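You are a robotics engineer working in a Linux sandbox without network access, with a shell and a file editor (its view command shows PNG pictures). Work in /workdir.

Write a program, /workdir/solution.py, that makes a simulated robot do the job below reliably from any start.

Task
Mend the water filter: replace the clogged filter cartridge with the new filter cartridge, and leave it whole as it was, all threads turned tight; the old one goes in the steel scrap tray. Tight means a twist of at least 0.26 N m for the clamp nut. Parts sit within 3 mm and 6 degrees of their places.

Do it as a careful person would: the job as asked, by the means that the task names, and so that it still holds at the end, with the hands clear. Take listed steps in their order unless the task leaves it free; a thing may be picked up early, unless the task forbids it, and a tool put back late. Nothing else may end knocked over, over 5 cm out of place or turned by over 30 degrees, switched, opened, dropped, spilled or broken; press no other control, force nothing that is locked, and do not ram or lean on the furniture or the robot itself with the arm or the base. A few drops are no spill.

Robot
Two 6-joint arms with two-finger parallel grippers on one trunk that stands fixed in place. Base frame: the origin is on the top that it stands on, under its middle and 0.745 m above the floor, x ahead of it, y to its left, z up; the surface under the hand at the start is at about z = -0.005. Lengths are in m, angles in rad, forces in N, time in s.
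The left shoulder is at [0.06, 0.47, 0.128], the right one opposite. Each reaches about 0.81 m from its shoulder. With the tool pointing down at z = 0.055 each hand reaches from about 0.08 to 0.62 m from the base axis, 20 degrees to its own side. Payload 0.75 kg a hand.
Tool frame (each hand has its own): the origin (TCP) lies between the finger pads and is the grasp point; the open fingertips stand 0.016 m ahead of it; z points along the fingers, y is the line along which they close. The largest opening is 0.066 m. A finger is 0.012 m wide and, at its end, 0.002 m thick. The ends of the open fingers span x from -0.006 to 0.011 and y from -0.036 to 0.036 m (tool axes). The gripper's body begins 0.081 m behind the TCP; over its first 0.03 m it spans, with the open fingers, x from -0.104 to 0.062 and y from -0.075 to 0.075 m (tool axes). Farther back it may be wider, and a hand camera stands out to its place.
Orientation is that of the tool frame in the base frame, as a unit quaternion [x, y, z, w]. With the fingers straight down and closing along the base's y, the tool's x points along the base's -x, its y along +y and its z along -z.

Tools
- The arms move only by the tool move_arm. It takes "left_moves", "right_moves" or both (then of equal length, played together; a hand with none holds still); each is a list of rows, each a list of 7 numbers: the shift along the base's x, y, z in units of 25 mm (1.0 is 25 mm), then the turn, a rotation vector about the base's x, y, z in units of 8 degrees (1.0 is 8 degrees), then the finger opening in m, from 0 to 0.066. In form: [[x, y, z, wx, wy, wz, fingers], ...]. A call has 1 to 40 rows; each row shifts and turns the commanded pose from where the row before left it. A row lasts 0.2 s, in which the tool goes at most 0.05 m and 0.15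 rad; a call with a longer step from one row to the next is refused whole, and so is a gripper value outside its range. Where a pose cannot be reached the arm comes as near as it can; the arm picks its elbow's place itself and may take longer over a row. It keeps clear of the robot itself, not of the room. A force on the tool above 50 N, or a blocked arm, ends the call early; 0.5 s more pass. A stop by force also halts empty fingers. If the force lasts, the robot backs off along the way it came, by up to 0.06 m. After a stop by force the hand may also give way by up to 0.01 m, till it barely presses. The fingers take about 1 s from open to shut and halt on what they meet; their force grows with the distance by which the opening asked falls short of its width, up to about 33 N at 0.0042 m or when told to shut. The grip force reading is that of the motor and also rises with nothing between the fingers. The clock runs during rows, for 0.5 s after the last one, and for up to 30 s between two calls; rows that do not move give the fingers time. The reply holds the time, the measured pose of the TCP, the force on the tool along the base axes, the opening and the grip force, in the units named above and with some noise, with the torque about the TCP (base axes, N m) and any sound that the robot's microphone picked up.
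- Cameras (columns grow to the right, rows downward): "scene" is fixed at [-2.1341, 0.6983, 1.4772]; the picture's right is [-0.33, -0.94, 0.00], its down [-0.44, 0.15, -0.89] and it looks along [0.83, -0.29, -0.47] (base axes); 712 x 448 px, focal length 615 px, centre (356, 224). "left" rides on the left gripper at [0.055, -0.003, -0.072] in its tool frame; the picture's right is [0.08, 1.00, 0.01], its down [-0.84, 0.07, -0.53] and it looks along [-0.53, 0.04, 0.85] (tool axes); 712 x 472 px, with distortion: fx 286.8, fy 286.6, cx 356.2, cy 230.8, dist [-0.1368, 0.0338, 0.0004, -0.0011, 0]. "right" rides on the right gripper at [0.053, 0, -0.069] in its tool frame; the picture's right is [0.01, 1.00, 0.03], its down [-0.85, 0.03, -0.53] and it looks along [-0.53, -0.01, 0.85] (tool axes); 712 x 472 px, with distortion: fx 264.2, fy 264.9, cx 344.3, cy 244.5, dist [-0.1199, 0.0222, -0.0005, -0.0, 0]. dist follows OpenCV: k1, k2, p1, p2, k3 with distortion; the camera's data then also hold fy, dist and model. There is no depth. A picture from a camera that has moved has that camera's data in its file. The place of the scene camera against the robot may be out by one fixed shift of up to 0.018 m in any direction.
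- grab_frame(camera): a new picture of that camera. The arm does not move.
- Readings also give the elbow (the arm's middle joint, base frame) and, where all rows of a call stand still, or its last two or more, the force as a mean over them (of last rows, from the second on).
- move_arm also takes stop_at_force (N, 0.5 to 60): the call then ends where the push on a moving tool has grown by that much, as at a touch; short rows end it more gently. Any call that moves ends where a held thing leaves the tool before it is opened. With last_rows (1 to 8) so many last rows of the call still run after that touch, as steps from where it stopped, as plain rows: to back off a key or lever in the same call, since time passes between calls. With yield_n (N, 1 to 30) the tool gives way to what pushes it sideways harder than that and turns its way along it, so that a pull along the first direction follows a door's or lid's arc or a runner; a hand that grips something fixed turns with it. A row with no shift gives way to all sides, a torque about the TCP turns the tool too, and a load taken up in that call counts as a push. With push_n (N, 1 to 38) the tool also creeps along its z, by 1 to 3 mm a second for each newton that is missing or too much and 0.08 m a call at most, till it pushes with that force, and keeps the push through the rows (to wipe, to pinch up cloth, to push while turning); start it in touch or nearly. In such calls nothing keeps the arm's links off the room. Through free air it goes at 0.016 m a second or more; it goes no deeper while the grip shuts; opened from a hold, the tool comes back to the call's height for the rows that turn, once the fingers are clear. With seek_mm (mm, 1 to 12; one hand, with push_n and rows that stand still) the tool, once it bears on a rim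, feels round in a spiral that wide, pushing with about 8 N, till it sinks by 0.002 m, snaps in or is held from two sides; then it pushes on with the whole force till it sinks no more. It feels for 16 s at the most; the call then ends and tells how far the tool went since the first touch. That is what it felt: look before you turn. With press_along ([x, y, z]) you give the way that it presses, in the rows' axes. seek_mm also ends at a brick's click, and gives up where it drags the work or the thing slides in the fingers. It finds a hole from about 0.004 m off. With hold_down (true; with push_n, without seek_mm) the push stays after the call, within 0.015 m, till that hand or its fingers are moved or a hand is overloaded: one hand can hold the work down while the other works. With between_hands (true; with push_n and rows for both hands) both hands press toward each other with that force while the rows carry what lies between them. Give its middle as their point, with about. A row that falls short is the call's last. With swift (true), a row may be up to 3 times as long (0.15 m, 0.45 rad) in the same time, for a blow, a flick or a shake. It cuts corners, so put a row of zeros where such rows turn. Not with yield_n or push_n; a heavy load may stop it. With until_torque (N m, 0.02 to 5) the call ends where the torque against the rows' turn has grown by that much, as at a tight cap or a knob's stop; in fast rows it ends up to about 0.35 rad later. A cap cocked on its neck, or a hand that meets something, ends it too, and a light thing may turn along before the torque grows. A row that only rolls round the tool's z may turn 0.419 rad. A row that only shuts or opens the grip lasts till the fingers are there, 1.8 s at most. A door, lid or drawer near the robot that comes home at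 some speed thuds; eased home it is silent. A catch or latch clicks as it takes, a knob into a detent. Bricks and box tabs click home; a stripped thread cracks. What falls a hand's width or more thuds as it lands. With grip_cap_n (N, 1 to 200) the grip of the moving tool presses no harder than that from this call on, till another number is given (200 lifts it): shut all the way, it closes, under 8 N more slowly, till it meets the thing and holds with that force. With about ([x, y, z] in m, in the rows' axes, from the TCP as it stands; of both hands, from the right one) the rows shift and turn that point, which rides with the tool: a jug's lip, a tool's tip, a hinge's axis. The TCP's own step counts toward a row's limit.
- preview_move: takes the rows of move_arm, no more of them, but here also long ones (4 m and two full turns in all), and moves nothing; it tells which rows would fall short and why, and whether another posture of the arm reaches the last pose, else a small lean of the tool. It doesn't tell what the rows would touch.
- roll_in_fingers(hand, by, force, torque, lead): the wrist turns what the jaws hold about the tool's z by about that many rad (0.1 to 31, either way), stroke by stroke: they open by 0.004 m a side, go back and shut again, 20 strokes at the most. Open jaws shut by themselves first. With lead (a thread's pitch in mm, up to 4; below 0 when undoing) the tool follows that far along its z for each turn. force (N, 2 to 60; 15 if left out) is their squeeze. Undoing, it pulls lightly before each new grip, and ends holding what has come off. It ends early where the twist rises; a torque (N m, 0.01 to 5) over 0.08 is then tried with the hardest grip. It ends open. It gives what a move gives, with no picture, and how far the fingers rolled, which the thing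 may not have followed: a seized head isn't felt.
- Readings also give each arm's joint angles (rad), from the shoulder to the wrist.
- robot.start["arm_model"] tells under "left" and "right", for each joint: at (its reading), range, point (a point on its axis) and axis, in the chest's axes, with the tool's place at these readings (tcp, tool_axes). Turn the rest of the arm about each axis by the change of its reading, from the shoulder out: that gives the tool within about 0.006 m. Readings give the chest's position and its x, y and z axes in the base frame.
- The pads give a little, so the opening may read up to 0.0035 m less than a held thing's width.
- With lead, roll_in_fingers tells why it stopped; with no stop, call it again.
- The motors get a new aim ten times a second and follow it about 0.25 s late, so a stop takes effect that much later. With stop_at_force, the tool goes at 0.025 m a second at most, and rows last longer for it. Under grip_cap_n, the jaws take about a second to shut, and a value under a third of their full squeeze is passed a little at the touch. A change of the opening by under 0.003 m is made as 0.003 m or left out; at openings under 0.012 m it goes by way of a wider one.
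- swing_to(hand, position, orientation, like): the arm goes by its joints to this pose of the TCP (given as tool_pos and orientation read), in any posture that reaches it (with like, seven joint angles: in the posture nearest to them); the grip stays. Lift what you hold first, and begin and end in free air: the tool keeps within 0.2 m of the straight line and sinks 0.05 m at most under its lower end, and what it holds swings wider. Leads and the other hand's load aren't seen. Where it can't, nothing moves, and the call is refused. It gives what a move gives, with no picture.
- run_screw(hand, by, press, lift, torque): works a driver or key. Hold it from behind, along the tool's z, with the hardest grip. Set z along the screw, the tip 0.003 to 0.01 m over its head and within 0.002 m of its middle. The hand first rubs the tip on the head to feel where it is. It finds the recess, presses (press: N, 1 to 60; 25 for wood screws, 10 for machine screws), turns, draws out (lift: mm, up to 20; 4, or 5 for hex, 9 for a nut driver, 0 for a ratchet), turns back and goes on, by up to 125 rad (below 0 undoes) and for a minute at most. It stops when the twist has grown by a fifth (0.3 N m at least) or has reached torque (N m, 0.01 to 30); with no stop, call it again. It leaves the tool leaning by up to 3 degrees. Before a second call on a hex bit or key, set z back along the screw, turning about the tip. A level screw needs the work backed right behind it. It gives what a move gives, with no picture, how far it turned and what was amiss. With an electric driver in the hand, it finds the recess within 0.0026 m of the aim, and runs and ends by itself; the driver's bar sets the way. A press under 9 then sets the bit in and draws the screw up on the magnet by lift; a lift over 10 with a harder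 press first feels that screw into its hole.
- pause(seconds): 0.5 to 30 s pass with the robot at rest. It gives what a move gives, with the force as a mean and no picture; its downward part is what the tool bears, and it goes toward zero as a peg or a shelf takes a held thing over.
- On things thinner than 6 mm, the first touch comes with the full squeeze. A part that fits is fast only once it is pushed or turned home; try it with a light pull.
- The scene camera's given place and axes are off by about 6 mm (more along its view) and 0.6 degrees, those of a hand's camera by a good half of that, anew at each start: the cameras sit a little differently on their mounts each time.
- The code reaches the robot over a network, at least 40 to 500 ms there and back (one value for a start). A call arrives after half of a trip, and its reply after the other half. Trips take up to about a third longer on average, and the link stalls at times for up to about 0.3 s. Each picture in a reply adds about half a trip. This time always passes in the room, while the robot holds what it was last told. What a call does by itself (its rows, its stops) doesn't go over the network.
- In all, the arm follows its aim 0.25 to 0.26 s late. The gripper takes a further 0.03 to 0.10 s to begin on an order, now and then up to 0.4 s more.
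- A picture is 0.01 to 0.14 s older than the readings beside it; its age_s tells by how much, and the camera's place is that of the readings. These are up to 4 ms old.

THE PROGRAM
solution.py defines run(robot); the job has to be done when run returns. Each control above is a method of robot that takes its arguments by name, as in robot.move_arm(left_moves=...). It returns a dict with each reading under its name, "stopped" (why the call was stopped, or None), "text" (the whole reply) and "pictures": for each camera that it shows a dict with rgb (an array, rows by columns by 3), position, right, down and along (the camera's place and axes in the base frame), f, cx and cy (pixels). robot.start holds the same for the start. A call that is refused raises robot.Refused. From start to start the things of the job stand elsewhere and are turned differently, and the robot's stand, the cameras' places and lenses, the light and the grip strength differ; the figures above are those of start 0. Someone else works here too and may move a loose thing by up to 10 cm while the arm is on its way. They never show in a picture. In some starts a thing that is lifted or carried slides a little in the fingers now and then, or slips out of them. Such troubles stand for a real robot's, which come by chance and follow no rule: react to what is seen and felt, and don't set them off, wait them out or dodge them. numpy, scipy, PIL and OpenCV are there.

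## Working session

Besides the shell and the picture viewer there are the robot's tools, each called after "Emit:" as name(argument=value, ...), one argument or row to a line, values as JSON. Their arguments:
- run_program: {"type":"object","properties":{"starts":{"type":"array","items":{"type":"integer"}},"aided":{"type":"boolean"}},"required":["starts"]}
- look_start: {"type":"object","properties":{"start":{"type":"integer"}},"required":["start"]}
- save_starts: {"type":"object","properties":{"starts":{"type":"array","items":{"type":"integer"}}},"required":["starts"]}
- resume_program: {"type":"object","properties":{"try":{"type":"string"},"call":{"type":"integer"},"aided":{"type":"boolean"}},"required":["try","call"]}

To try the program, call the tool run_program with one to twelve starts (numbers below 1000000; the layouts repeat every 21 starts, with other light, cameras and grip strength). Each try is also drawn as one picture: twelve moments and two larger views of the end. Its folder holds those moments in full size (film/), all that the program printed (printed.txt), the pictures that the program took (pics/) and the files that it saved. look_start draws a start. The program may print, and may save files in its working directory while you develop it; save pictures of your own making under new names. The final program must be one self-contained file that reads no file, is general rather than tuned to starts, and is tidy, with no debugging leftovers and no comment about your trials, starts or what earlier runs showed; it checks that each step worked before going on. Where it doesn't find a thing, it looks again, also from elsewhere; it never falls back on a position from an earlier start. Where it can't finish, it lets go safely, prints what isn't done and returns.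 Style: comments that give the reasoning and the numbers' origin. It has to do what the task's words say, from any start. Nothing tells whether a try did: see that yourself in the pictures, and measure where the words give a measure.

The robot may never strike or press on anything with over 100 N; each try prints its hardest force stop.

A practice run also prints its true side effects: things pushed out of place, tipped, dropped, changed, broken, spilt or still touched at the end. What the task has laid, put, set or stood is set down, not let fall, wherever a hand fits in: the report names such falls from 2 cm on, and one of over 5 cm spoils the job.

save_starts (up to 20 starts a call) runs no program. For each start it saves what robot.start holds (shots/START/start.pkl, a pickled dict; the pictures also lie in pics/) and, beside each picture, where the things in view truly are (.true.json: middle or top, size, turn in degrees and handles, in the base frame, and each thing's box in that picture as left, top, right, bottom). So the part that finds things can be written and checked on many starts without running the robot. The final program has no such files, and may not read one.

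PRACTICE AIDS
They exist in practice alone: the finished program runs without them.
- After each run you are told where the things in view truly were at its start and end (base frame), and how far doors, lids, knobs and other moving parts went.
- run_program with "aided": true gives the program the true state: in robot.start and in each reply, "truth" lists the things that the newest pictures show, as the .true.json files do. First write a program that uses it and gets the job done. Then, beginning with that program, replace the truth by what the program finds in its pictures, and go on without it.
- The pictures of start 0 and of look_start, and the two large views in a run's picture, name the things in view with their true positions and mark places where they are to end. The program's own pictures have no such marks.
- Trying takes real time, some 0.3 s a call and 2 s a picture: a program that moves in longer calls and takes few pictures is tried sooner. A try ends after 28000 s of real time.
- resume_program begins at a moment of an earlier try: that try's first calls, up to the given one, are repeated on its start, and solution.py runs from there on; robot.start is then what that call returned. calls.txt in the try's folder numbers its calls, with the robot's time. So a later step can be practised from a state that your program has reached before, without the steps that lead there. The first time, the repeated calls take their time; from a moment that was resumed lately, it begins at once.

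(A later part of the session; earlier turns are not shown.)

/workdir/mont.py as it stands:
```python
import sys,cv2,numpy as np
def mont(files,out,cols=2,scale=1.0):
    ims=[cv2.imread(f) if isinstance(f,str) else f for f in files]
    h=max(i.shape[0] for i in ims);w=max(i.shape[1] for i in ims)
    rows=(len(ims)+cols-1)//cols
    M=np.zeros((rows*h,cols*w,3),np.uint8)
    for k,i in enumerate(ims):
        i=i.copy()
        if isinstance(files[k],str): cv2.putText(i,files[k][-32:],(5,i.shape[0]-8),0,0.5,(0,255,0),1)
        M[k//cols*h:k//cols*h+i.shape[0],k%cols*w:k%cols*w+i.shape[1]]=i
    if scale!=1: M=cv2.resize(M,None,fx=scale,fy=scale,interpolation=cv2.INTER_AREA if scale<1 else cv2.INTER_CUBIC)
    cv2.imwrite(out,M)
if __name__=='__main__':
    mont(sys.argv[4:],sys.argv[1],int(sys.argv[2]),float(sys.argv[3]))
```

View /workdir/v/a.png

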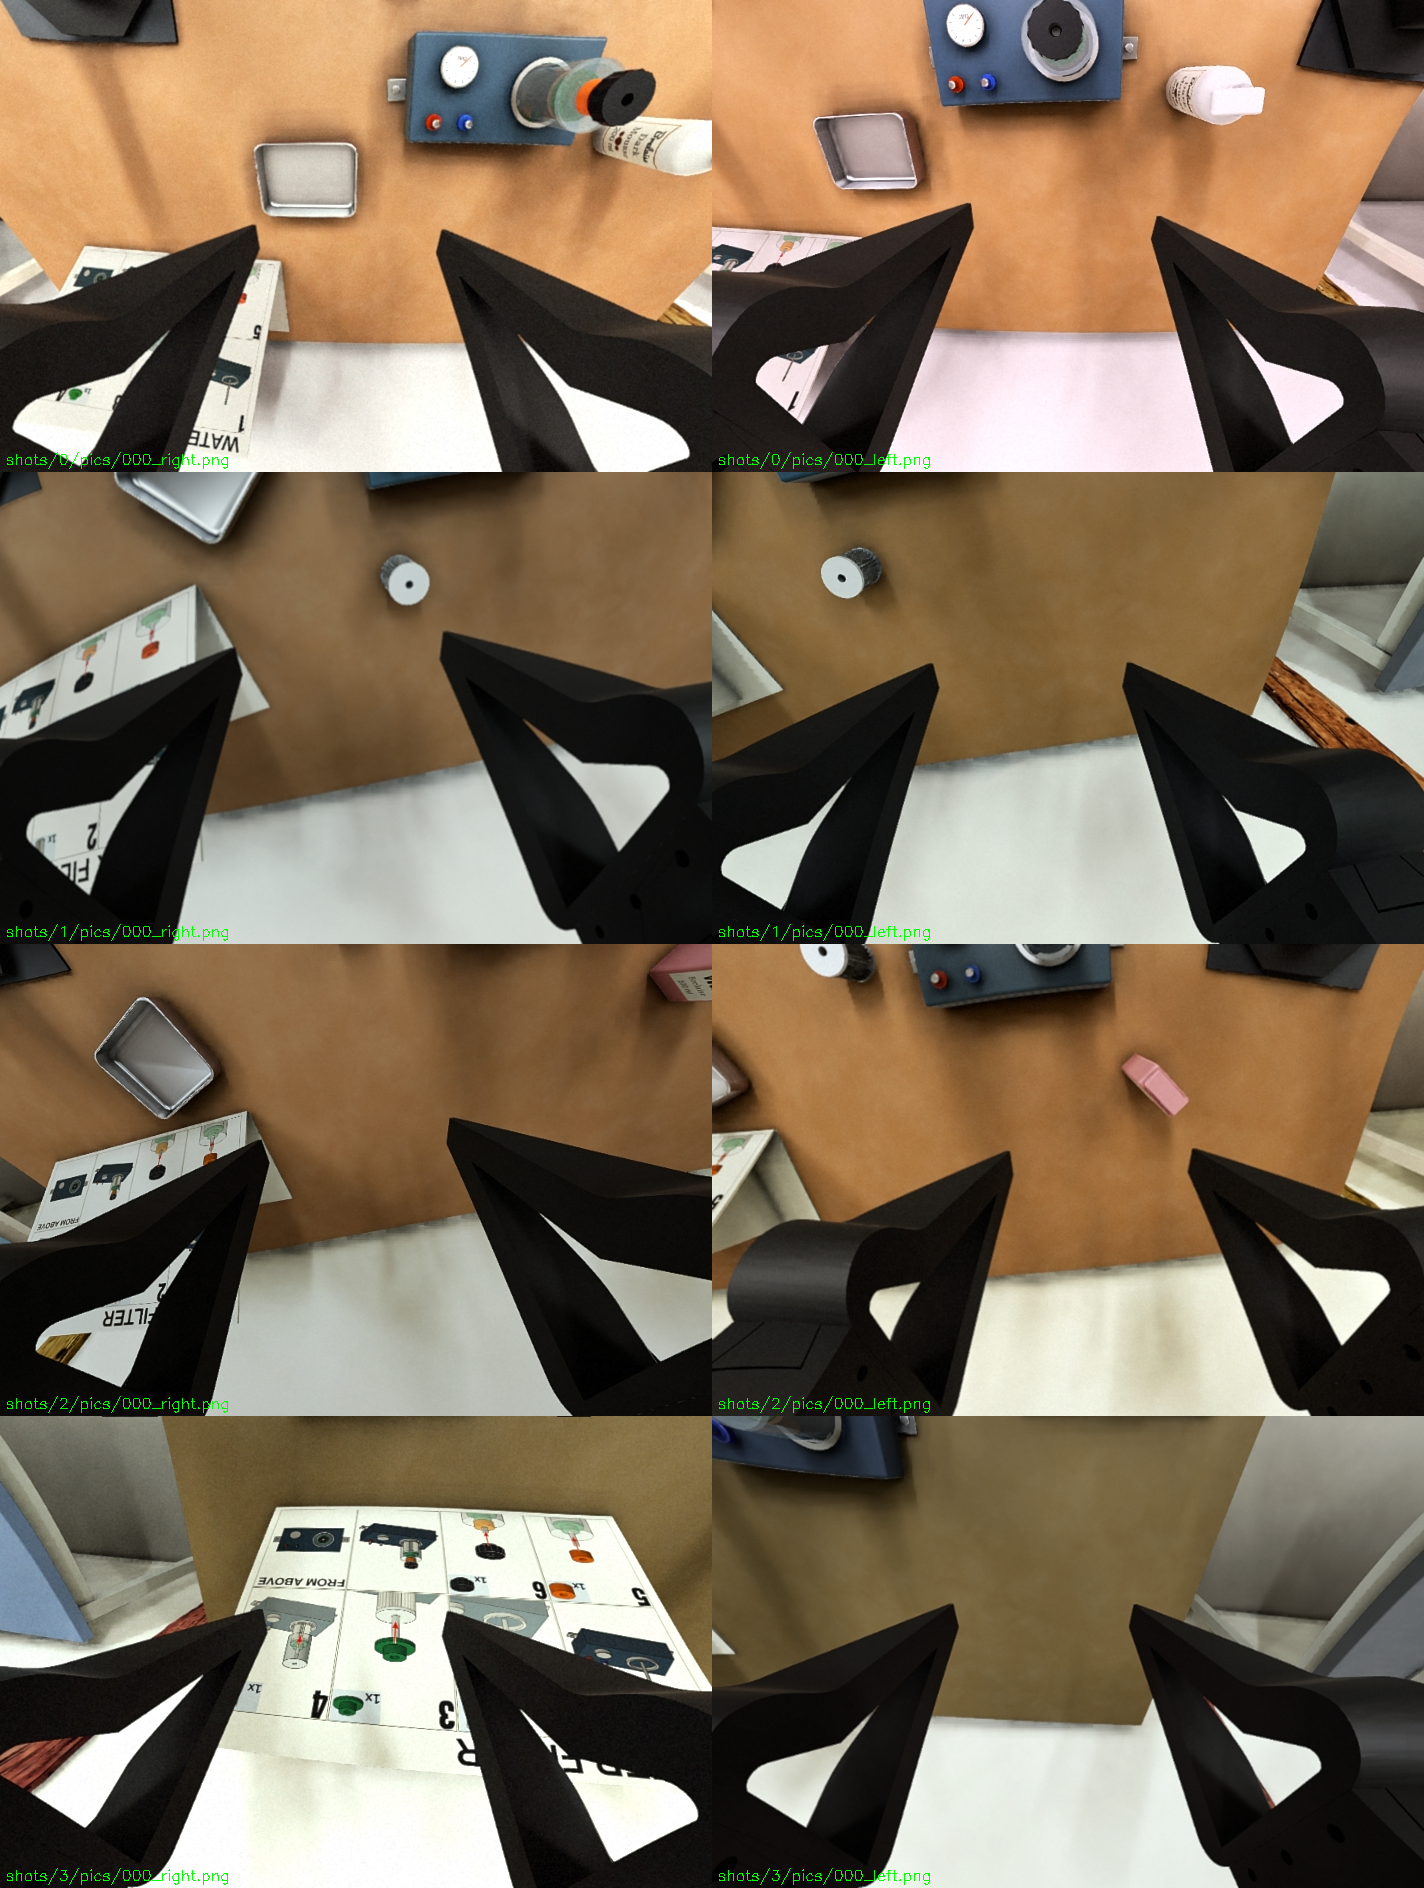

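```bash
cd /workdir; python3 - <<'E'
import cv2,json,numpy as np,pickle
from mont import mont
ims=[]
for s in range(12):
    d=pickle.load(open(f'shots/{s}/start.pkl','rb'));p=d['pictures']['scene']
    v=np.array([0.2,0,0.1])-p['position'];u=p['cx']+p['f']*v@p['right']/(v@p['along']);w=p['cy']+p['f']*v@p['down']/(v@p['along'])
    print(s,p['position'],p['f'],p['rgb'].shape)
    im=cv2.getRectSubPix(p['rgb'][:,:,::-1].copy(),(300,200),(u,w))
    ims.append(cv2.resize(im,None,fx=2,fy=2,interpolation=cv2.INTER_CUBIC))
mont(ims,'v/a.png',3)
from scipy.spatial.transform import Rotation as R
for s in range(20):
    d=pickle.load(open(f'shots/{s}/start.pkl','rb'))
    for h in('left','right'):
        p=d['pictures'][h];Rm=R.from_quat(d[h+'_orientation']).as_matrix()
        print(s,h,np.round(Rm.T@(p['position']-d[h+'_tool_pos']),4),np.round(Rm.T@p['along'],3),np.round(Rm.T@p['right'],3),p['f'],p['cx'],p['cy'],p['dist'],p['rgb'].shape, d[h+'_orientation'])
E
```

```text
0 [-2.1341  0.6983  1.4772] 615.4 (448, 712, 3)
1 [-2.2818  0.7909  0.9611] 615.4 (448, 712, 3)
2 [-0.7152  1.0431  1.489 ] 615.4 (448, 712, 3)
3 [-1.3229  1.0654  1.5067] 615.4 (448, 712, 3)
4 [-1.9487  0.7983  1.2003] 615.4 (448, 712, 3)
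5 [-0.0867 -0.0175  0.628 ] 312.2 (448, 712, 3)
6 [-1.0568  0.9061  0.966 ] 615.4 (448, 712, 3)
7 [-0.7973  0.9215  1.1567] 615.4 (448, 712, 3)
8 [-0.8642  0.6823  1.2395] 615.4 (448, 712, 3)
9 [-0.0784 -0.0441  0.6466] 304.9 (448, 712, 3)
10 [-1.0661  0.851   0.9748] 615.4 (448, 712, 3)
11 [-0.1014 -0.0327  0.6217] 291.3 (448, 712, 3)
0 left [ 0.0558 -0.0019 -0.0718] [-0.533  0.04   0.845] [0.083 0.997 0.005] 286.8 356.2 230.8 [-0.1368  0.0338  0.0004 -0.0011  0.    ] (472, 712, 3) [0.001, 1.0, 0.007, -0.004]
0 right [ 0.0539  0.     -0.0698] [-0.528 -0.014  0.849] [0.014 1.    0.025] 264.2 344.3 244.5 [-0.1199  0.0222 -0.0005 -0.      0.    ] (472, 712, 3) [-0.002, 1.0, -0.007, -0.004]
1 left [ 0.0562  0.0019 -0.0729] [-0.608  0.072  0.791] [ 0.036  0.997 -0.063] 289.1 348.2 231.8 [-0.1087  0.0138  0.0021 -0.0005  0.    ] (472, 712, 3) [0.001, 1.0, 0.005, -0.005]
1 right [ 0.0499  0.0003 -0.0741] [-0.58   0.01   0.814] [-0.053  0.997 -0.05 ] 316.2 351.7 229.2 [-0.0902  0.0034  0.0025  0.0003  0.    ] (472, 712, 3) [-0.002, 1.0, -0.007, -0.003]
2 left [ 0.051  -0.0079 -0.072 ] [-0.508  0.002  0.861] [-0.011  1.    -0.009] 299.9 365.1 230.4 [-0.1468  0.0316  0.0004 -0.0007  0.    ] (472, 712, 3) [0.002, 1.0, 0.006, -0.004]
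2 right [ 0.0505  0.0034 -0.0696] [-0.609 -0.074  0.79 ] [-0.122  0.993 -0.001] 264.3 348.6 240.4 [-0.0743  0.0234 -0.0001 -0.      0.    ] (472, 712, 3) [-0.003, 1.0, -0.003, -0.002]
3 left [ 0.0504 -0.001  -0.0711] [-0.618  0.056  0.784] [ 0.024  0.998 -0.052] 271.0 344.6 241.3 [-0.0897  0.0301  0.0011 -0.0008  0.    ] (472, 712, 3) [0.0, 1.0, 0.003, -0.006]
3 right [ 0.0479  0.0068 -0.0719] [-0.559 -0.076  0.826] [-0.015  0.997  0.081] 260.3 351.3 240.5 [-0.0988  0.0254 -0.0005  0.0002  0.    ] (472, 712, 3) [0.0, 1.0, 0.002, -0.005]
4 left [ 0.0508 -0.0023 -0.0702] [-0.617 -0.002  0.787] [0.045 0.998 0.037] 243.2 342.5 239.6 [-0.0787  0.0138  0.0003  0.0013  0.    ] (472, 712, 3) [0.001, 1.0, 0.003, -0.005]
4 right [ 0.0446  0.0056 -0.0687] [-0.518 -0.048  0.854] [-0.092  0.996 -0.   ] 255.4 345.0 233.7 [-0.1146  0.0327  0.0004 -0.0002  0.    ] (472, 712, 3) [-0.002, 1.0, -0.001, -0.007]
5 left [ 0.046   0.     -0.0702] [-0.575  0.023  0.818] [0.073 0.997 0.024] 227.5 360.2 234.8 [-0.11    0.028   0.0009 -0.001   0.    ] (472, 712, 3) [0.002, 1.0, 0.007, -0.004]
5 right [ 0.0542  0.0047 -0.0711] [-0.624 -0.103  0.775] [-0.022  0.993  0.115] 229.4 351.1 227.1 [-0.08    0.0219 -0.0002  0.0003  0.    ] (472, 712, 3) [-0.003, 1.0, -0.006, -0.004]
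6 left [ 0.0458 -0.0008 -0.0685] [-0.539  0.07   0.839] [0.165 0.986 0.023] 268.9 359.6 230.4 [-0.1336  0.0261 -0.0005  0.0019  0.    ] (472, 712, 3) [0.001, 1.0, 0.006, -0.005]
6 right [ 0.0498  0.0052 -0.0731] [-0.562 -0.045  0.826] [-0.145  0.988 -0.045] 368.8 366.7 229.6 [-1.129e-01  3.900e-03 -1.000e-04  7.000e-04  0.000e+00] (472, 712, 3) [-0.002, 1.0, -0.008, -0.004]
7 left [ 0.0517  0.0044 -0.0731] [-0.543  0.007  0.839] [0.098 0.994 0.055] 251.2 347.6 228.6 [-0.1045  0.0411  0.0005 -0.      0.    ] (472, 712, 3) [0.002, 1.0, 0.008, -0.003]
7 right [ 0.0481 -0.0008 -0.0713] [-0.592  0.007  0.806] [-0.024  0.999 -0.026] 295.8 370.7 242.0 [-0.1035  0.0282 -0.0002  0.0002  0.    ] (472, 712, 3) [-0.002, 1.0, -0.005, -0.004]
8 left [ 0.0514 -0.0082 -0.0743] [-0.507  0.071  0.859] [ 0.02   0.997 -0.07 ] 246.0 346.5 240.5 [-1.049e-01  3.870e-02  1.000e-04  5.000e-04  0.000e+00] (472, 712, 3) [0.002, 1.0, 0.005, -0.004]
8 right [ 0.0445  0.0047 -0.0693] [-0.528 -0.011  0.849] [-0.043  0.999 -0.014] 259.1 349.2 241.8 [-0.146   0.0488 -0.0002 -0.0031  0.    ] (472, 712, 3) [-0.003, 1.0, -0.008, -0.004]
9 left [ 0.0483 -0.0004 -0.0683] [-0.617  0.012  0.787] [0.023 1.    0.003] 259.5 355.1 239.4 [-0.084   0.0297  0.0008 -0.0005  0.    ] (472, 712, 3) [0.0, 1.0, 0.002, -0.008]
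9 right [ 0.0557 -0.0024 -0.0725] [-0.559 -0.027  0.829] [-0.1    0.994 -0.035] 259.2 344.1 237.1 [-0.0882  0.0284 -0.0005 -0.0008  0.    ] (472, 712, 3) [-0.001, 1.0, -0.004, -0.005]
10 left [ 0.0538  0.0021 -0.0709] [-0.557  0.087  0.826] [ 0.066  0.996 -0.061] 265.1 367.0 245.0 [-0.0896  0.0225  0.0012  0.0008  0.    ] (472, 712, 3) [0.004, 1.0, 0.008, -0.005]
10 right [ 0.0467  0.0082 -0.0713] [-0.604 -0.041  0.796] [-0.108  0.994 -0.03 ] 266.7 356.7 246.1 [-0.1411  0.0337  0.     -0.0007  0.    ] (472, 712, 3) [-0.002, 1.0, -0.006, -0.005]
11 left [ 0.0504  0.0024 -0.0702] [-0.628  0.026  0.778] [ 0.039  0.999 -0.002] 307.1 364.3 230.7 [-0.0806  0.0022  0.0021 -0.      0.    ] (472, 712, 3) [0.0, 1.0, 0.004, -0.005]
11 right [ 0.0457 -0.0019 -0.0696] [-0.613 -0.003  0.79 ] [-0.087  0.994 -0.065] 264.8 334.6 231.6 [-0.0826  0.0116 -0.0014 -0.0003  0.    ] (472, 712, 3) [-0.002, 1.0, -0.001, -0.005]
12 left [ 0.0516 -0.0053 -0.0707] [-0.591  0.001  0.807] [0.02  1.    0.014] 233.1 344.3 229.4 [-0.0838  0.0222  0.001  -0.0009  0.    ] (472, 712, 3) [0.002, 1.0, 0.005, -0.005]
12 right [ 0.0544  0.0083 -0.07  ] [-0.591 -0.102  0.8  ] [-0.106  0.993  0.048] 282.8 366.4 241.8 [-0.111   0.0358  0.0015  0.0011  0.    ] (472, 712, 3) [-0.002, 1.0, 0.0, -0.005]
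13 left [ 0.0519  0.0028 -0.0715] [-0.607  0.009  0.795] [0.022 1.    0.006] 296.1 363.9 222.4 [-0.0869  0.0171  0.0011  0.001   0.    ] (472, 712, 3) [0.002, 1.0, 0.007, -0.003]
13 right [ 0.052   0.0092 -0.0689] [-0.635 -0.076  0.769] [-0.14   0.99  -0.018] 289.7 348.1 223.0 [-0.1037  0.0121  0.0002 -0.0011  0.    ] (472, 712, 3) [-0.002, 1.0, -0.007, -0.003]
14 left [ 0.0479 -0.0023 -0.0715] [-0.539  0.007  0.842] [-0.009  1.    -0.014] 282.8 351.1 238.1 [-0.0826  0.0176 -0.0009  0.0003  0.    ] (472, 712, 3) [0.0, 1.0, 0.003, -0.006]
14 right [ 0.0497  0.0036 -0.0701] [-0.518 -0.078  0.852] [-0.118  0.993  0.019] 266.0 347.2 237.7 [-0.134   0.0249 -0.001  -0.0012  0.    ] (472, 712, 3) [-0.002, 1.0, 0.001, -0.006]
15 left [ 0.0493 -0.0064 -0.0723] [-0.53   0.081  0.844] [ 0.006  0.996 -0.091] 266.6 345.2 226.1 [-0.0903  0.0172  0.0004  0.0011  0.    ] (472, 712, 3) [0.001, 1.0, 0.004, -0.005]
15 right [ 0.0459 -0.0004 -0.0705] [-0.595  0.003  0.803] [0.01  1.    0.004] 271.7 355.8 224.4 [-0.0871  0.0362  0.0001  0.0018  0.    ] (472, 712, 3) [-0.001, 1.0, -0.001, -0.006]
16 left [ 0.0486 -0.008  -0.069 ] [-0.561 -0.015  0.828] [-0.04   0.999 -0.009] 244.3 364.3 239.3 [-0.0708  0.0361 -0.0012  0.0002  0.    ] (472, 712, 3) [0.001, 1.0, 0.004, -0.005]
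16 right [ 0.0492  0.0091 -0.07  ] [-0.538 -0.06   0.841] [-0.059  0.998  0.034] 269.5 363.8 240.2 [-0.1385  0.0358  0.001  -0.0004  0.    ] (472, 712, 3) [-0.003, 1.0, 0.0, -0.006]
17 left [ 0.0495 -0.0052 -0.0691] [-0.57   0.044  0.82 ] [ 0.01   0.999 -0.047] 251.8 349.6 237.1 [-1.119e-01  2.930e-02 -1.000e-04 -1.800e-03  0.000e+00] (472, 712, 3) [-0.001, 1.0, 0.0, -0.007]
17 right [ 0.056   0.0035 -0.0745] [-0.615 -0.055  0.787] [-0.07   0.997  0.014] 339.9 353.8 233.2 [-0.1213  0.0135 -0.0002  0.0016  0.    ] (472, 712, 3) [-0.001, 1.0, -0.004, -0.006]
18 left [ 0.0556 -0.0077 -0.0746] [-0.517  0.013  0.856] [ 0.018  1.    -0.005] 232.6 356.7 238.6 [-0.0856  0.0216  0.0004  0.001   0.    ] (472, 712, 3) [0.001, 1.0, 0.004, -0.004]
18 right [ 0.0474 -0.0016 -0.0721] [-0.619 -0.021  0.785] [-0.009  1.     0.021] 303.5 339.8 235.2 [-1.275e-01  3.170e-02 -1.000e-04  1.000e-03  0.000e+00] (472, 712, 3) [0.001, 1.0, -0.001, -0.005]
19 left [ 0.0526  0.0036 -0.0692] [-0.525  0.038  0.85 ] [-0.023  0.998 -0.059] 285.1 356.8 238.8 [-0.1128  0.0366  0.0008 -0.0008  0.    ] (472, 712, 3) [0.003, 1.0, 0.006, -0.005]
19 right [ 0.0489 -0.0014 -0.0725] [-0.626 -0.038  0.779] [-0.052  0.999  0.007] 262.2 344.4 233.5 [-0.1405  0.0321  0.0018 -0.0005  0.    ] (472, 712, 3) [-0.002, 1.0, -0.008, -0.003]
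```

View /workdir/v/a.png

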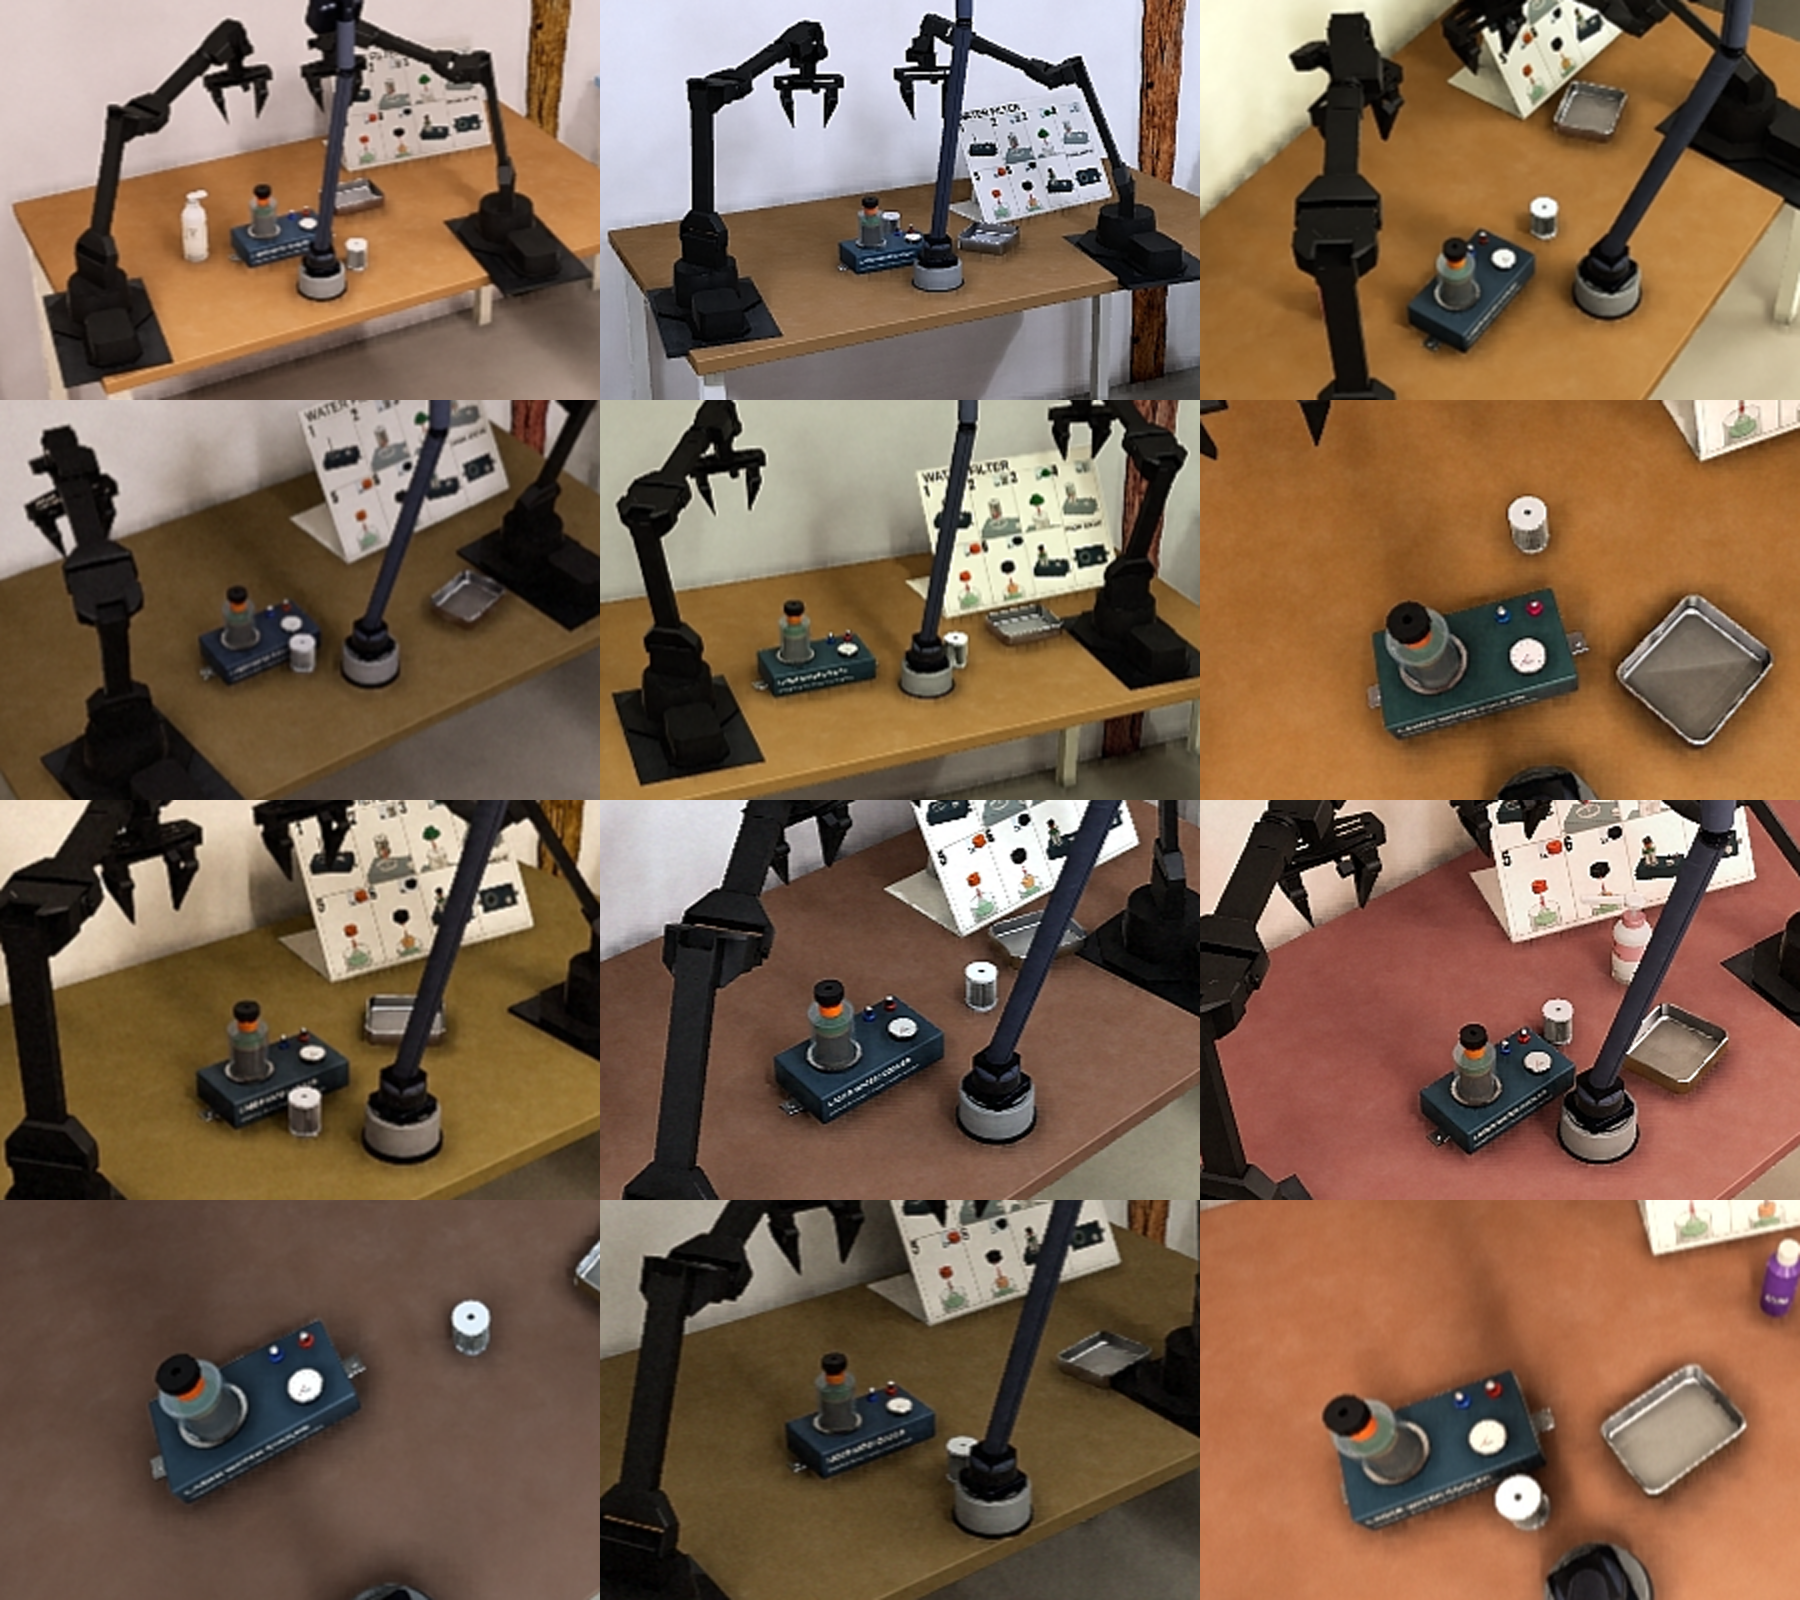

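```bash
cd /workdir; cat > solution.py <<'E'
import numpy as np, pickle, time, sys, os
from scipy.spatial.transform import Rotation as R
LOG=[]
def run(robot):
    print([a for a in dir(robot) if not a.startswith('_')])
    st=robot.start
    print(st.keys())
    def show(r,tag):
        print('==',tag,list(r.get('pictures',{}).keys()),r['stopped'])
        print({k:v for k,v in r.items() if k.startswith('left') or k=='time'})
        LOG.append((tag,r))
    t0=time.time()
    r=robot.move_arm(left_moves=[[0,0,0,0,0,0,0.066]]);show(r,'zero');print(r['text']);print(r.keys(),time.time()-t0)
    r=robot.move_arm(left_moves=[[-1,0,0,0,0,0,0.066]]*3);show(r,'x-75')
    r=robot.move_arm(left_moves=[[0,0,0,0,0,0,0.066]]);show(r,'zero')
    r=robot.move_arm(left_moves=[[0,0,0,0,0,0,0.066]]);show(r,'zero')
    r=robot.grab_frame(camera='left');show(r,'grab');print(r['text'],r.keys())
    r=robot.move_arm(left_moves=[[0,-0.2,-1,0,0,0,0.066]]*4);show(r,'z-100')
    r=robot.grab_frame(camera='left');show(r,'grab')
    for i in range(6):
        r=robot.move_arm(left_moves=[[-0.04,0,0,0,0,0,0.066]]);show(r,'x-1')
    for i in range(6):
        r=robot.move_arm(left_moves=[[0.04,0,0,0,0,0,0.066]]);show(r,'x+1')
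    for i in range(6):
        r=robot.move_arm(left_moves=[[0,0,0.04,0,0,0,0.066]]);show(r,'z+1')
    r=robot.move_arm(left_moves=[[-1,0,0,0,0,0,0.066]]*2);show(r,'x-50')
    r=robot.grab_frame(camera='left');show(r,'grab')
    r=robot.move_arm(left_moves=[[0,0,0,0,0,0,0.0]]);show(r,'close')
    r=robot.grab_frame(camera='left');show(r,'grab')
    r=robot.preview_move(right_moves=[[0,8,-4,0,0,0,0.066]]);print(r)
    pickle.dump(LOG,open('log.pkl','wb'))
E
```

```text
(no output)
```

Emit:
run_program(
  starts=[0],
  aided=true,
)

```text
start 0: the program ran to its end; ended at 27 s after 30 calls; force stops 0; side effects: none; picture: runs/002_start0/film.png
truly, at the start (base frame, m): filter cartridge middle [0.059, -0.102, 0.024], turned 166.0 degrees; baffle disc middle [0.19, 0.074, 0.108], turned -83.0 degrees; filter bowl middle [0.19, 0.074, 0.083], turned -83.0 degrees; sealing collar middle [0.19, 0.074, 0.13], turned -83.0 degrees; clamp nut middle [0.19, 0.074, 0.148], turned -101.0 degrees; clogged filter cartridge middle [0.19, 0.074, 0.071], turned -83.0 degrees; steel scrap tray top [0.331, -0.188, -0.001], turned 95.0 degrees; steel scrap tray middle [0.331, -0.188, 0.011], turned 95.0 degrees
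truly, at the end (base frame, m): filter cartridge middle [0.059, -0.102, 0.024], turned 166.0 degrees; baffle disc middle [0.19, 0.074, 0.108], turned -83.0 degrees; filter bowl middle [0.19, 0.074, 0.083], turned -83.0 degrees; sealing collar middle [0.19, 0.074, 0.13], turned -83.0 degrees; clamp nut middle [0.19, 0.074, 0.148], turned -101.0 degrees; clogged filter cartridge middle [0.19, 0.074, 0.071], turned -83.0 degrees; steel scrap tray top [0.331, -0.188, -0.001], turned 95.0 degrees; steel scrap tray middle [0.331, -0.188, 0.011], turned 95.0 degrees
481, 0.074, 0.2073], 'left_orientation': [0.002, 1.0, 0.015, -0.002], 'left_ft_force': [2.4, -7.4, 1.8], 'left_wrist_torque': [0.15, 0.08, 0.01], 'left_opening': 0.066, 'left_grasp_force': 0.0, 'left_joint angles': [1.353, 0.178, 0.0, 1.412, 0.0, 1.581, 1.347], 'left_elbow': [0.084, 0.361, 0.4128], "left joints allow a turn about the tool's z of": [4.363, -1.571]}
== grab ['left'] None
{}
== close [] None
{'time': 26.1, 'left_tool_pos': [0.1481, 0.0742, 0.2071], 'left_orientation': [0.002, 1.0, 0.015, -0.002], 'left_ft_force': [1.6, -6.2, 2.4], 'left_mean force': [1.42, -6.67, 1.71], 'left_wrist_torque': [0.11, 0.04, 0.01], 'left_opening': 0.0, 'left_grasp_force': 22.9, 'left_joint angles': [1.351, 0.178, 0.0, 1.414, 0.0, 1.581, 1.347], 'left_elbow': [0.084, 0.361, 0.4128], "left joints allow a turn about the tool's z of": [4.363, -1.571]}
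== grab ['left'] None
{}
{'stopped': None, 'text': 'right hand would fall short: row 1 (row 1: the arm is stretched; short by 0.075 m and 0.0 rad; no clear posture reaches the last pose from here; it does with the tool turned by [0.524, 0.0, 0.0] rad about the base axes)', 'right hand would fall short': 'row 1 (row 1: the arm is stretched; short by 0.075 m and 0.0 rad; no clear posture reaches the last pose from here; it does with the tool turned by [0.524, 0.0, 0.0] rad about the base axes)', 'truth': [{'name': 'filter cartridge', 'centre': [0.059, -0.102, 0.024], 'size': [0.046, 0.046, 0.057], 'yaw': 166.0, 'tilt': 0, 'foot_top_z': [-0.005, 0.052]}, {'name': 'baffle disc', 'centre': [0.19, 0.074, 0.108], 'size': [0.044, 0.044, 0.017], 'yaw': -83.0, 'tilt': 0, 'foot_top_z': [0.1, 0.117]}, {'name': 'filter bowl', 'centre': [0.19, 0.074, 0.083], 'size': [0.06, 0.06, 0.08], 'yaw': -83.0, 'tilt': 0, 'foot_top_z': [0.043, 0.123]}, {'name': 'sealing collar', 'centre': [0.19, 0.074, 0.13], 'size': [0.029, 0.029, 0.014], 'yaw': -83.0, 'tilt': 0, 'foot_top_z': [0.123, 0.136]}, {'name': 'clamp nut', 'centre': [0.19, 0.074, 0.148], 'size': [0.037, 0.037, 0.021], 'yaw': -101.0, 'tilt': 0, 'foot_top_z': [0.137, 0.158]}, {'name': 'clogged filter cartridge', 'centre': [0.19, 0.074, 0.071], 'size': [0.046, 0.046, 0.057], 'yaw': -83.0, 'tilt': 0, 'foot_top_z': [0.043, 0.1]}, {'name': 'steel scrap tray', 'top': [0.331, -0.188, -0.001], 'size': [0.127, 0.095], 'yaw': 95.0}, {'name': 'steel scrap tray', 'centre': [0.331, -0.188, 0.011], 'size': [0.137, 0.104, 0.032], 'yaw': 95.0, 'tilt': 0, 'foot_top_z': [-0.005, 0.027]}], 'pictures': {}}
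```

```bash
cd /workdir; ls -R runs/002_start0; cat runs/002_start0/calls.txt | cut -c1-200 | head; head -c 3500 runs/002_start0/printed.txt; python3 - <<'E'
import pickle
L=pickle.load(open('runs/002_start0/log.pkl','rb'))
for t,r in L:
    if 'time' in r and 'left_tool_pos' in r: print(t,r['time'],r['left_tool_pos'],r['left_orientation'],r['left_ft_force'],r['left_wrist_torque'],r['left_joint angles'])
    for c,p in r['pictures'].items(): print('   ',c,{k:v for k,v in p.items() if k!='rgb'})
E
```

```text
runs/002_start0:
calls.txt
film
film.png
log.pkl
pics
printed.txt
solution.py

runs/002_start0/film:
00_0s.png
01_0s.png
02_6s.png
03_6s.png
04_12s.png
05_12s.png
06_17s.png
07_17s.png
08_23s.png
09_23s.png
10_27s.png
11_27s.png

runs/002_start0/pics:
000_left.json
000_left.png
000_right.json
000_right.png
000_scene.json
000_scene.png
005_left.json
005_left.png
008_left.json
008_left.png
031_left.json
031_left.png
033_left.json
033_left.png
1 0.8 s move_arm
2 2.3 s move_arm
3 3.2 s move_arm
4 4.1 s move_arm
5 4.3 s grab_frame
6 6.0 s move_arm
7 6.2 s grab_frame
8 7.2 s move_arm
9 8.2 s move_arm
10 9.1 s move_arm
['Refused', 'start']
dict_keys(['stopped', 'text', 'time', 'left_tool_pos', 'left_orientation', 'left_ft_force', 'left_wrist_torque', 'left_opening', 'left_grasp_force', 'left_joint angles', 'left_elbow', 'right_tool_pos', 'right_orientation', 'right_ft_force', 'right_wrist_torque', 'right_opening', 'right_grasp_force', 'right_joint angles', 'right_elbow', 'chest position', 'chest axes', 'truth', 'pictures', 'arm_model'])
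== zero [] None
{'time': 0.8, 'left_tool_pos': [0.2735, 0.0933, 0.3047], 'left_orientation': [0.001, 1.0, 0.006, -0.004], 'left_ft_force': [2.2, -5.5, 4.3], 'left_mean force': [2.45, -4.87, 3.65], 'left_wrist_torque': [0.13, 0.06, 0.01], 'left_opening': 0.066, 'left_grasp_force': 0.1, 'left_joint angles': [1.056, 0.349, 0.0, 0.829, 0.0, 1.977, 1.052], 'left_elbow': [0.138, 0.332, 0.389], "left joints allow a turn about the tool's z of": [4.014, -1.92]}
time: 0.8
left_tool_pos: [0.2735, 0.0933, 0.3047]
left_orientation: [0.001, 1.0, 0.006, -0.004]
left_ft_force: [2.2, -5.5, 4.3]
left_mean force: [2.45, -4.87, 3.65]
left_wrist_torque: [0.13, 0.06, 0.01]
left_opening: 0.066
left_grasp_force: 0.1
left_joint angles: [1.056, 0.349, 0.0, 0.829, 0.0, 1.977, 1.052]
left_elbow: [0.138, 0.332, 0.389]
right_tool_pos: [0.2594, -0.1248, 0.3058]
right_orientation: [-0.002, 1.0, -0.007, -0.005]
right_ft_force: [-2.0, -2.8, -2.9]
right_mean force: [-1.73, -2.76, -3.18]
right_wrist_torque: [0.12, -0.1, -0.04]
right_opening: 0.066
right_grasp_force: 0.0
right_joint angles: [1.045, 0.199, 0.0, 1.049, 0.002, 1.911, 1.042]
right_elbow: [0.119, -0.368, 0.41]
left joints allow a turn about the tool's z of: [4.014, -1.92]
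chest position: [0.0001, 0.0, 0.1282]
chest axes: [[1.0, 0.0, 0.0], [0.0, 1.0, 0.0], [0.0, 0.0, 1.0]]
dict_keys(['stopped', 'text', 'time', 'left_tool_pos', 'left_orientation', 'left_ft_force', 'left_mean force', 'left_wrist_torque', 'left_opening', 'left_grasp_force', 'left_joint angles', 'left_elbow', 'right_tool_pos', 'right_orientation', 'right_ft_force', 'right_mean force', 'right_wrist_torque', 'right_opening', 'right_grasp_force', 'right_joint angles', 'right_elbow', "left joints allow a turn about the tool's z of", 'chest position', 'chest axes', 'truth', 'pictures']) 0.5768954753875732
== x-75 [] None
{'time': 2.3, 'left_tool_pos': [0.1989, 0.0908, 0.3015], 'left_orientation': [0.001, 1.0, 0.01, -0.004], 'left_ft_force': [1.9, -4.5, 1.7], 'left_wrist_torque': [-0.08, 0.0, 0.01], 'left_opening': 0.066, 'left_grasp_force': 0.0, 'left_joint angles': [1.218, 0.218, 0.0, 1.037, 0.0, 1.908, 1.216], 'left_elbow': [0.1021, 0.3539, 0.4081], "left joints allow a turn about the tool's z of": [4.189, -1.745]}
== zero [] None
{'time': 3.2, 'left_tool_pos': [0.1989, 0.0909, 0.3015], 'left_orientation': [0.001, 1.0, 0.01, -0.004], 'left_ft_force': [0.2, -3.5, 0.3], 'left_mean force': [1.52, -3.48, 0.3], 'left_wrist_torque': [-0.2, 0.01, -0.03], 'left_opening': 0.066, 'left_grasp_force': 0.0, 'left_joint angles': [1.218, 0.218, 0.0, 1.037, 0.0, 1.909, 1.216], 'left_elbow': [0.1021, 0.3539, 0.4081], "left joints allow a turn about the tool's z of": [4.189, -1.745]}
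== zero [] None
{'time': 4.1, 'left_tool_pos': [0.1989, 0.0909, 0.3015], 'left_orientation': [0.001, 1.0, 0.01, -0.004], 'left_ft_force': [1.1, -2.8, 0.5], 'left_mean force': [1.34, -3.14, 0.28], 'left_wrist_torque': [-0.19, -0.01, 0.02], 'left_opening': 0.066, 'left_grasp_force': 0.1, 'left_joint angles': [1.218, 0.218, 0.0, 1.037, 0.0, 1.909, 1.216], 'left_elbow': [0.102zero 0.8 [0.2735, 0.0933, 0.3047] [0.001, 1.0, 0.006, -0.004] [2.2, -5.5, 4.3] [0.13, 0.06, 0.01] [1.056, 0.349, 0.0, 0.829, 0.0, 1.977, 1.052]
x-75 2.3 [0.1989, 0.0908, 0.3015] [0.001, 1.0, 0.01, -0.004] [1.9, -4.5, 1.7] [-0.08, 0.0, 0.01] [1.218, 0.218, 0.0, 1.037, 0.0, 1.908, 1.216]
zero 3.2 [0.1989, 0.0909, 0.3015] [0.001, 1.0, 0.01, -0.004] [0.2, -3.5, 0.3] [-0.2, 0.01, -0.03] [1.218, 0.218, 0.0, 1.037, 0.0, 1.909, 1.216]
zero 4.1 [0.1989, 0.0909, 0.3015] [0.001, 1.0, 0.01, -0.004] [1.1, -2.8, 0.5] [-0.19, -0.01, 0.02] [1.218, 0.218, 0.0, 1.037, 0.0, 1.909, 1.216]
    left {'position': array([0.144 , 0.0874, 0.3736]), 'right': array([-0.0812,  0.9966,  0.0179]), 'down': array([0.8466, 0.0596, 0.5289]), 'along': array([ 0.526 ,  0.0581, -0.8485]), 'f': 286.8, 'cx': 356.2, 'cy': 230.8, 'fy': 286.6, 'dist': array([-0.1368,  0.0338,  0.0004, -0.0011,  0.    ]), 'model': 'radial', 'age_s': 0.082}
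z-100 6.0 [0.1977, 0.0756, 0.2094] [0.0, 1.0, 0.006, -0.002] [0.9, -2.2, 2.6] [0.12, 0.08, -0.01] [1.234, 0.208, 0.0, 1.363, 0.0, 1.583, 1.234]
    left {'position': array([0.1424, 0.0728, 0.2809]), 'right': array([-0.0837,  0.9964,  0.0073]), 'down': array([0.8444, 0.0671, 0.5315]), 'along': array([ 0.5291,  0.0508, -0.8471]), 'f': 286.8, 'cx': 356.2, 'cy': 230.8, 'fy': 286.6, 'dist': array([-0.1368,  0.0338,  0.0004, -0.0011,  0.    ]), 'model': 'radial', 'age_s': 0.08}
x-1 7.2 [0.1974, 0.0755, 0.2082] [0.0, 1.0, 0.006, -0.002] [1.5, -1.9, 1.9] [0.13, 0.11, 0.02] [1.236, 0.208, 0.0, 1.367, 0.0, 1.58, 1.236]
x-1 8.2 [0.1957, 0.0756, 0.2076] [0.0, 1.0, 0.007, -0.003] [1.7, -2.3, 3.5] [0.13, 0.12, 0.01] [1.239, 0.208, 0.0, 1.37, 0.0, 1.58, 1.239]
x-1 9.1 [0.1953, 0.0755, 0.2075] [0.0, 1.0, 0.007, -0.003] [0.2, -2.6, 2.3] [0.11, 0.09, -0.06] [1.241, 0.208, 0.0, 1.37, 0.0, 1.58, 1.241]
x-1 10.0 [0.1939, 0.0753, 0.2071] [0.0, 1.0, 0.008, -0.003] [1.7, -4.1, 2.6] [0.1, 0.07, -0.02] [1.244, 0.208, 0.0, 1.372, 0.0, 1.58, 1.243]
x-1 10.9 [0.1935, 0.075, 0.2067] [0.0, 1.0, 0.008, -0.003] [2.0, -4.2, 1.8] [0.16, 0.13, -0.03] [1.244, 0.208, 0.0, 1.372, 0.0, 1.578, 1.244]
x-1 11.8 [0.1921, 0.0749, 0.2053] [0.0, 1.0, 0.009, -0.003] [1.7, -4.4, 2.4] [0.13, 0.12, 0.0] [1.248, 0.208, 0.0, 1.377, 0.0, 1.576, 1.248]
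x+1 12.8 [0.1921, 0.0749, 0.2053] [0.0, 1.0, 0.009, -0.003] [0.5, -2.0, 1.1] [-0.04, 0.05, 0.04] [1.248, 0.208, 0.0, 1.377, 0.0, 1.576, 1.248]
x+1 13.7 [0.1921, 0.0749, 0.2053] [0.0, 1.0, 0.009, -0.003] [0.3, -2.2, 1.5] [0.01, 0.01, 0.0] [1.248, 0.208, 0.0, 1.375, 0.0, 1.576, 1.248]
x+1 14.6 [0.1923, 0.075, 0.2053] [0.001, 1.0, 0.009, -0.003] [0.3, -1.4, -0.1] [-0.02, 0.06, 0.03] [1.248, 0.208, 0.0, 1.375, 0.0, 1.576, 1.246]
x+1 15.5 [0.1932, 0.0753, 0.2056] [0.001, 1.0, 0.009, -0.003] [0.1, 0.8, -0.1] [-0.06, 0.03, 0.0] [1.244, 0.208, 0.0, 1.375, 0.0, 1.576, 1.243]
x+1 16.4 [0.1943, 0.0757, 0.2053] [0.001, 1.0, 0.009, -0.003] [-0.6, 0.6, -0.2] [0.01, 0.07, -0.01] [1.243, 0.208, 0.0, 1.375, 0.0, 1.576, 1.241]
x+1 17.4 [0.1954, 0.0759, 0.2054] [0.001, 1.0, 0.009, -0.003] [0.1, 1.5, -1.4] [-0.06, 0.03, 0.01] [1.239, 0.208, 0.0, 1.375, 0.0, 1.576, 1.237]
z+1 18.3 [0.1956, 0.0761, 0.2054] [0.001, 1.0, 0.009, -0.003] [-1.1, 2.7, -2.1] [-0.14, 0.01, 0.01] [1.239, 0.208, 0.0, 1.375, 0.0, 1.576, 1.237]
z+1 19.2 [0.1955, 0.0763, 0.2056] [0.001, 1.0, 0.01, -0.003] [-0.1, 4.3, -2.4] [-0.2, 0.02, 0.0] [1.239, 0.208, 0.0, 1.375, 0.0, 1.578, 1.237]
z+1 20.1 [0.1957, 0.0763, 0.2076] [0.001, 1.0, 0.009, -0.002] [-2.4, 3.1, -3.2] [-0.16, 0.0, -0.01] [1.239, 0.208, 0.0, 1.37, 0.0, 1.583, 1.237]
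z+1 21.0 [0.1956, 0.0765, 0.2077] [0.001, 1.0, 0.01, -0.003] [-0.2, 3.2, -1.9] [-0.18, -0.01, 0.02] [1.239, 0.208, 0.0, 1.368, 0.0, 1.585, 1.237]
z+1 21.9 [0.1957, 0.0761, 0.2089] [0.001, 1.0, 0.009, -0.002] [-0.6, 3.5, -2.7] [-0.18, -0.01, 0.02] [1.239, 0.208, 0.0, 1.365, 0.0, 1.588, 1.237]
z+1 22.9 [0.1956, 0.0764, 0.2094] [0.001, 1.0, 0.01, -0.004] [-1.8, 3.3, -2.9] [-0.14, -0.01, 0.04] [1.239, 0.208, 0.0, 1.363, 0.0, 1.592, 1.237]
x-50 24.0 [0.1481, 0.074, 0.2073] [0.002, 1.0, 0.015, -0.002] [2.4, -7.4, 1.8] [0.15, 0.08, 0.01] [1.353, 0.178, 0.0, 1.412, 0.0, 1.581, 1.347]
    left {'position': array([0.0933, 0.0705, 0.2792]), 'right': array([-0.0797,  0.9965,  0.026 ]), 'down': array([0.8457, 0.0537, 0.5309]), 'along': array([ 0.5277,  0.0643, -0.847 ]), 'f': 286.8, 'cx': 356.2, 'cy': 230.8, 'fy': 286.6, 'dist': array([-0.1368,  0.0338,  0.0004, -0.0011,  0.    ]), 'model': 'radial', 'age_s': 0.083}
close 26.1 [0.1481, 0.0742, 0.2071] [0.002, 1.0, 0.015, -0.002] [1.6, -6.2, 2.4] [0.11, 0.04, 0.01] [1.351, 0.178, 0.0, 1.414, 0.0, 1.581, 1.347]
    left {'position': array([0.0933, 0.0705, 0.2792]), 'right': array([-0.0797,  0.9965,  0.026 ]), 'down': array([0.8457, 0.0537, 0.5309]), 'along': array([ 0.5277,  0.0643, -0.847 ]), 'f': 286.8, 'cx': 356.2, 'cy': 230.8, 'fy': 286.6, 'dist': array([-0.1368,  0.0338,  0.0004, -0.0011,  0.    ]), 'model': 'radial', 'age_s': 0.081}
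```

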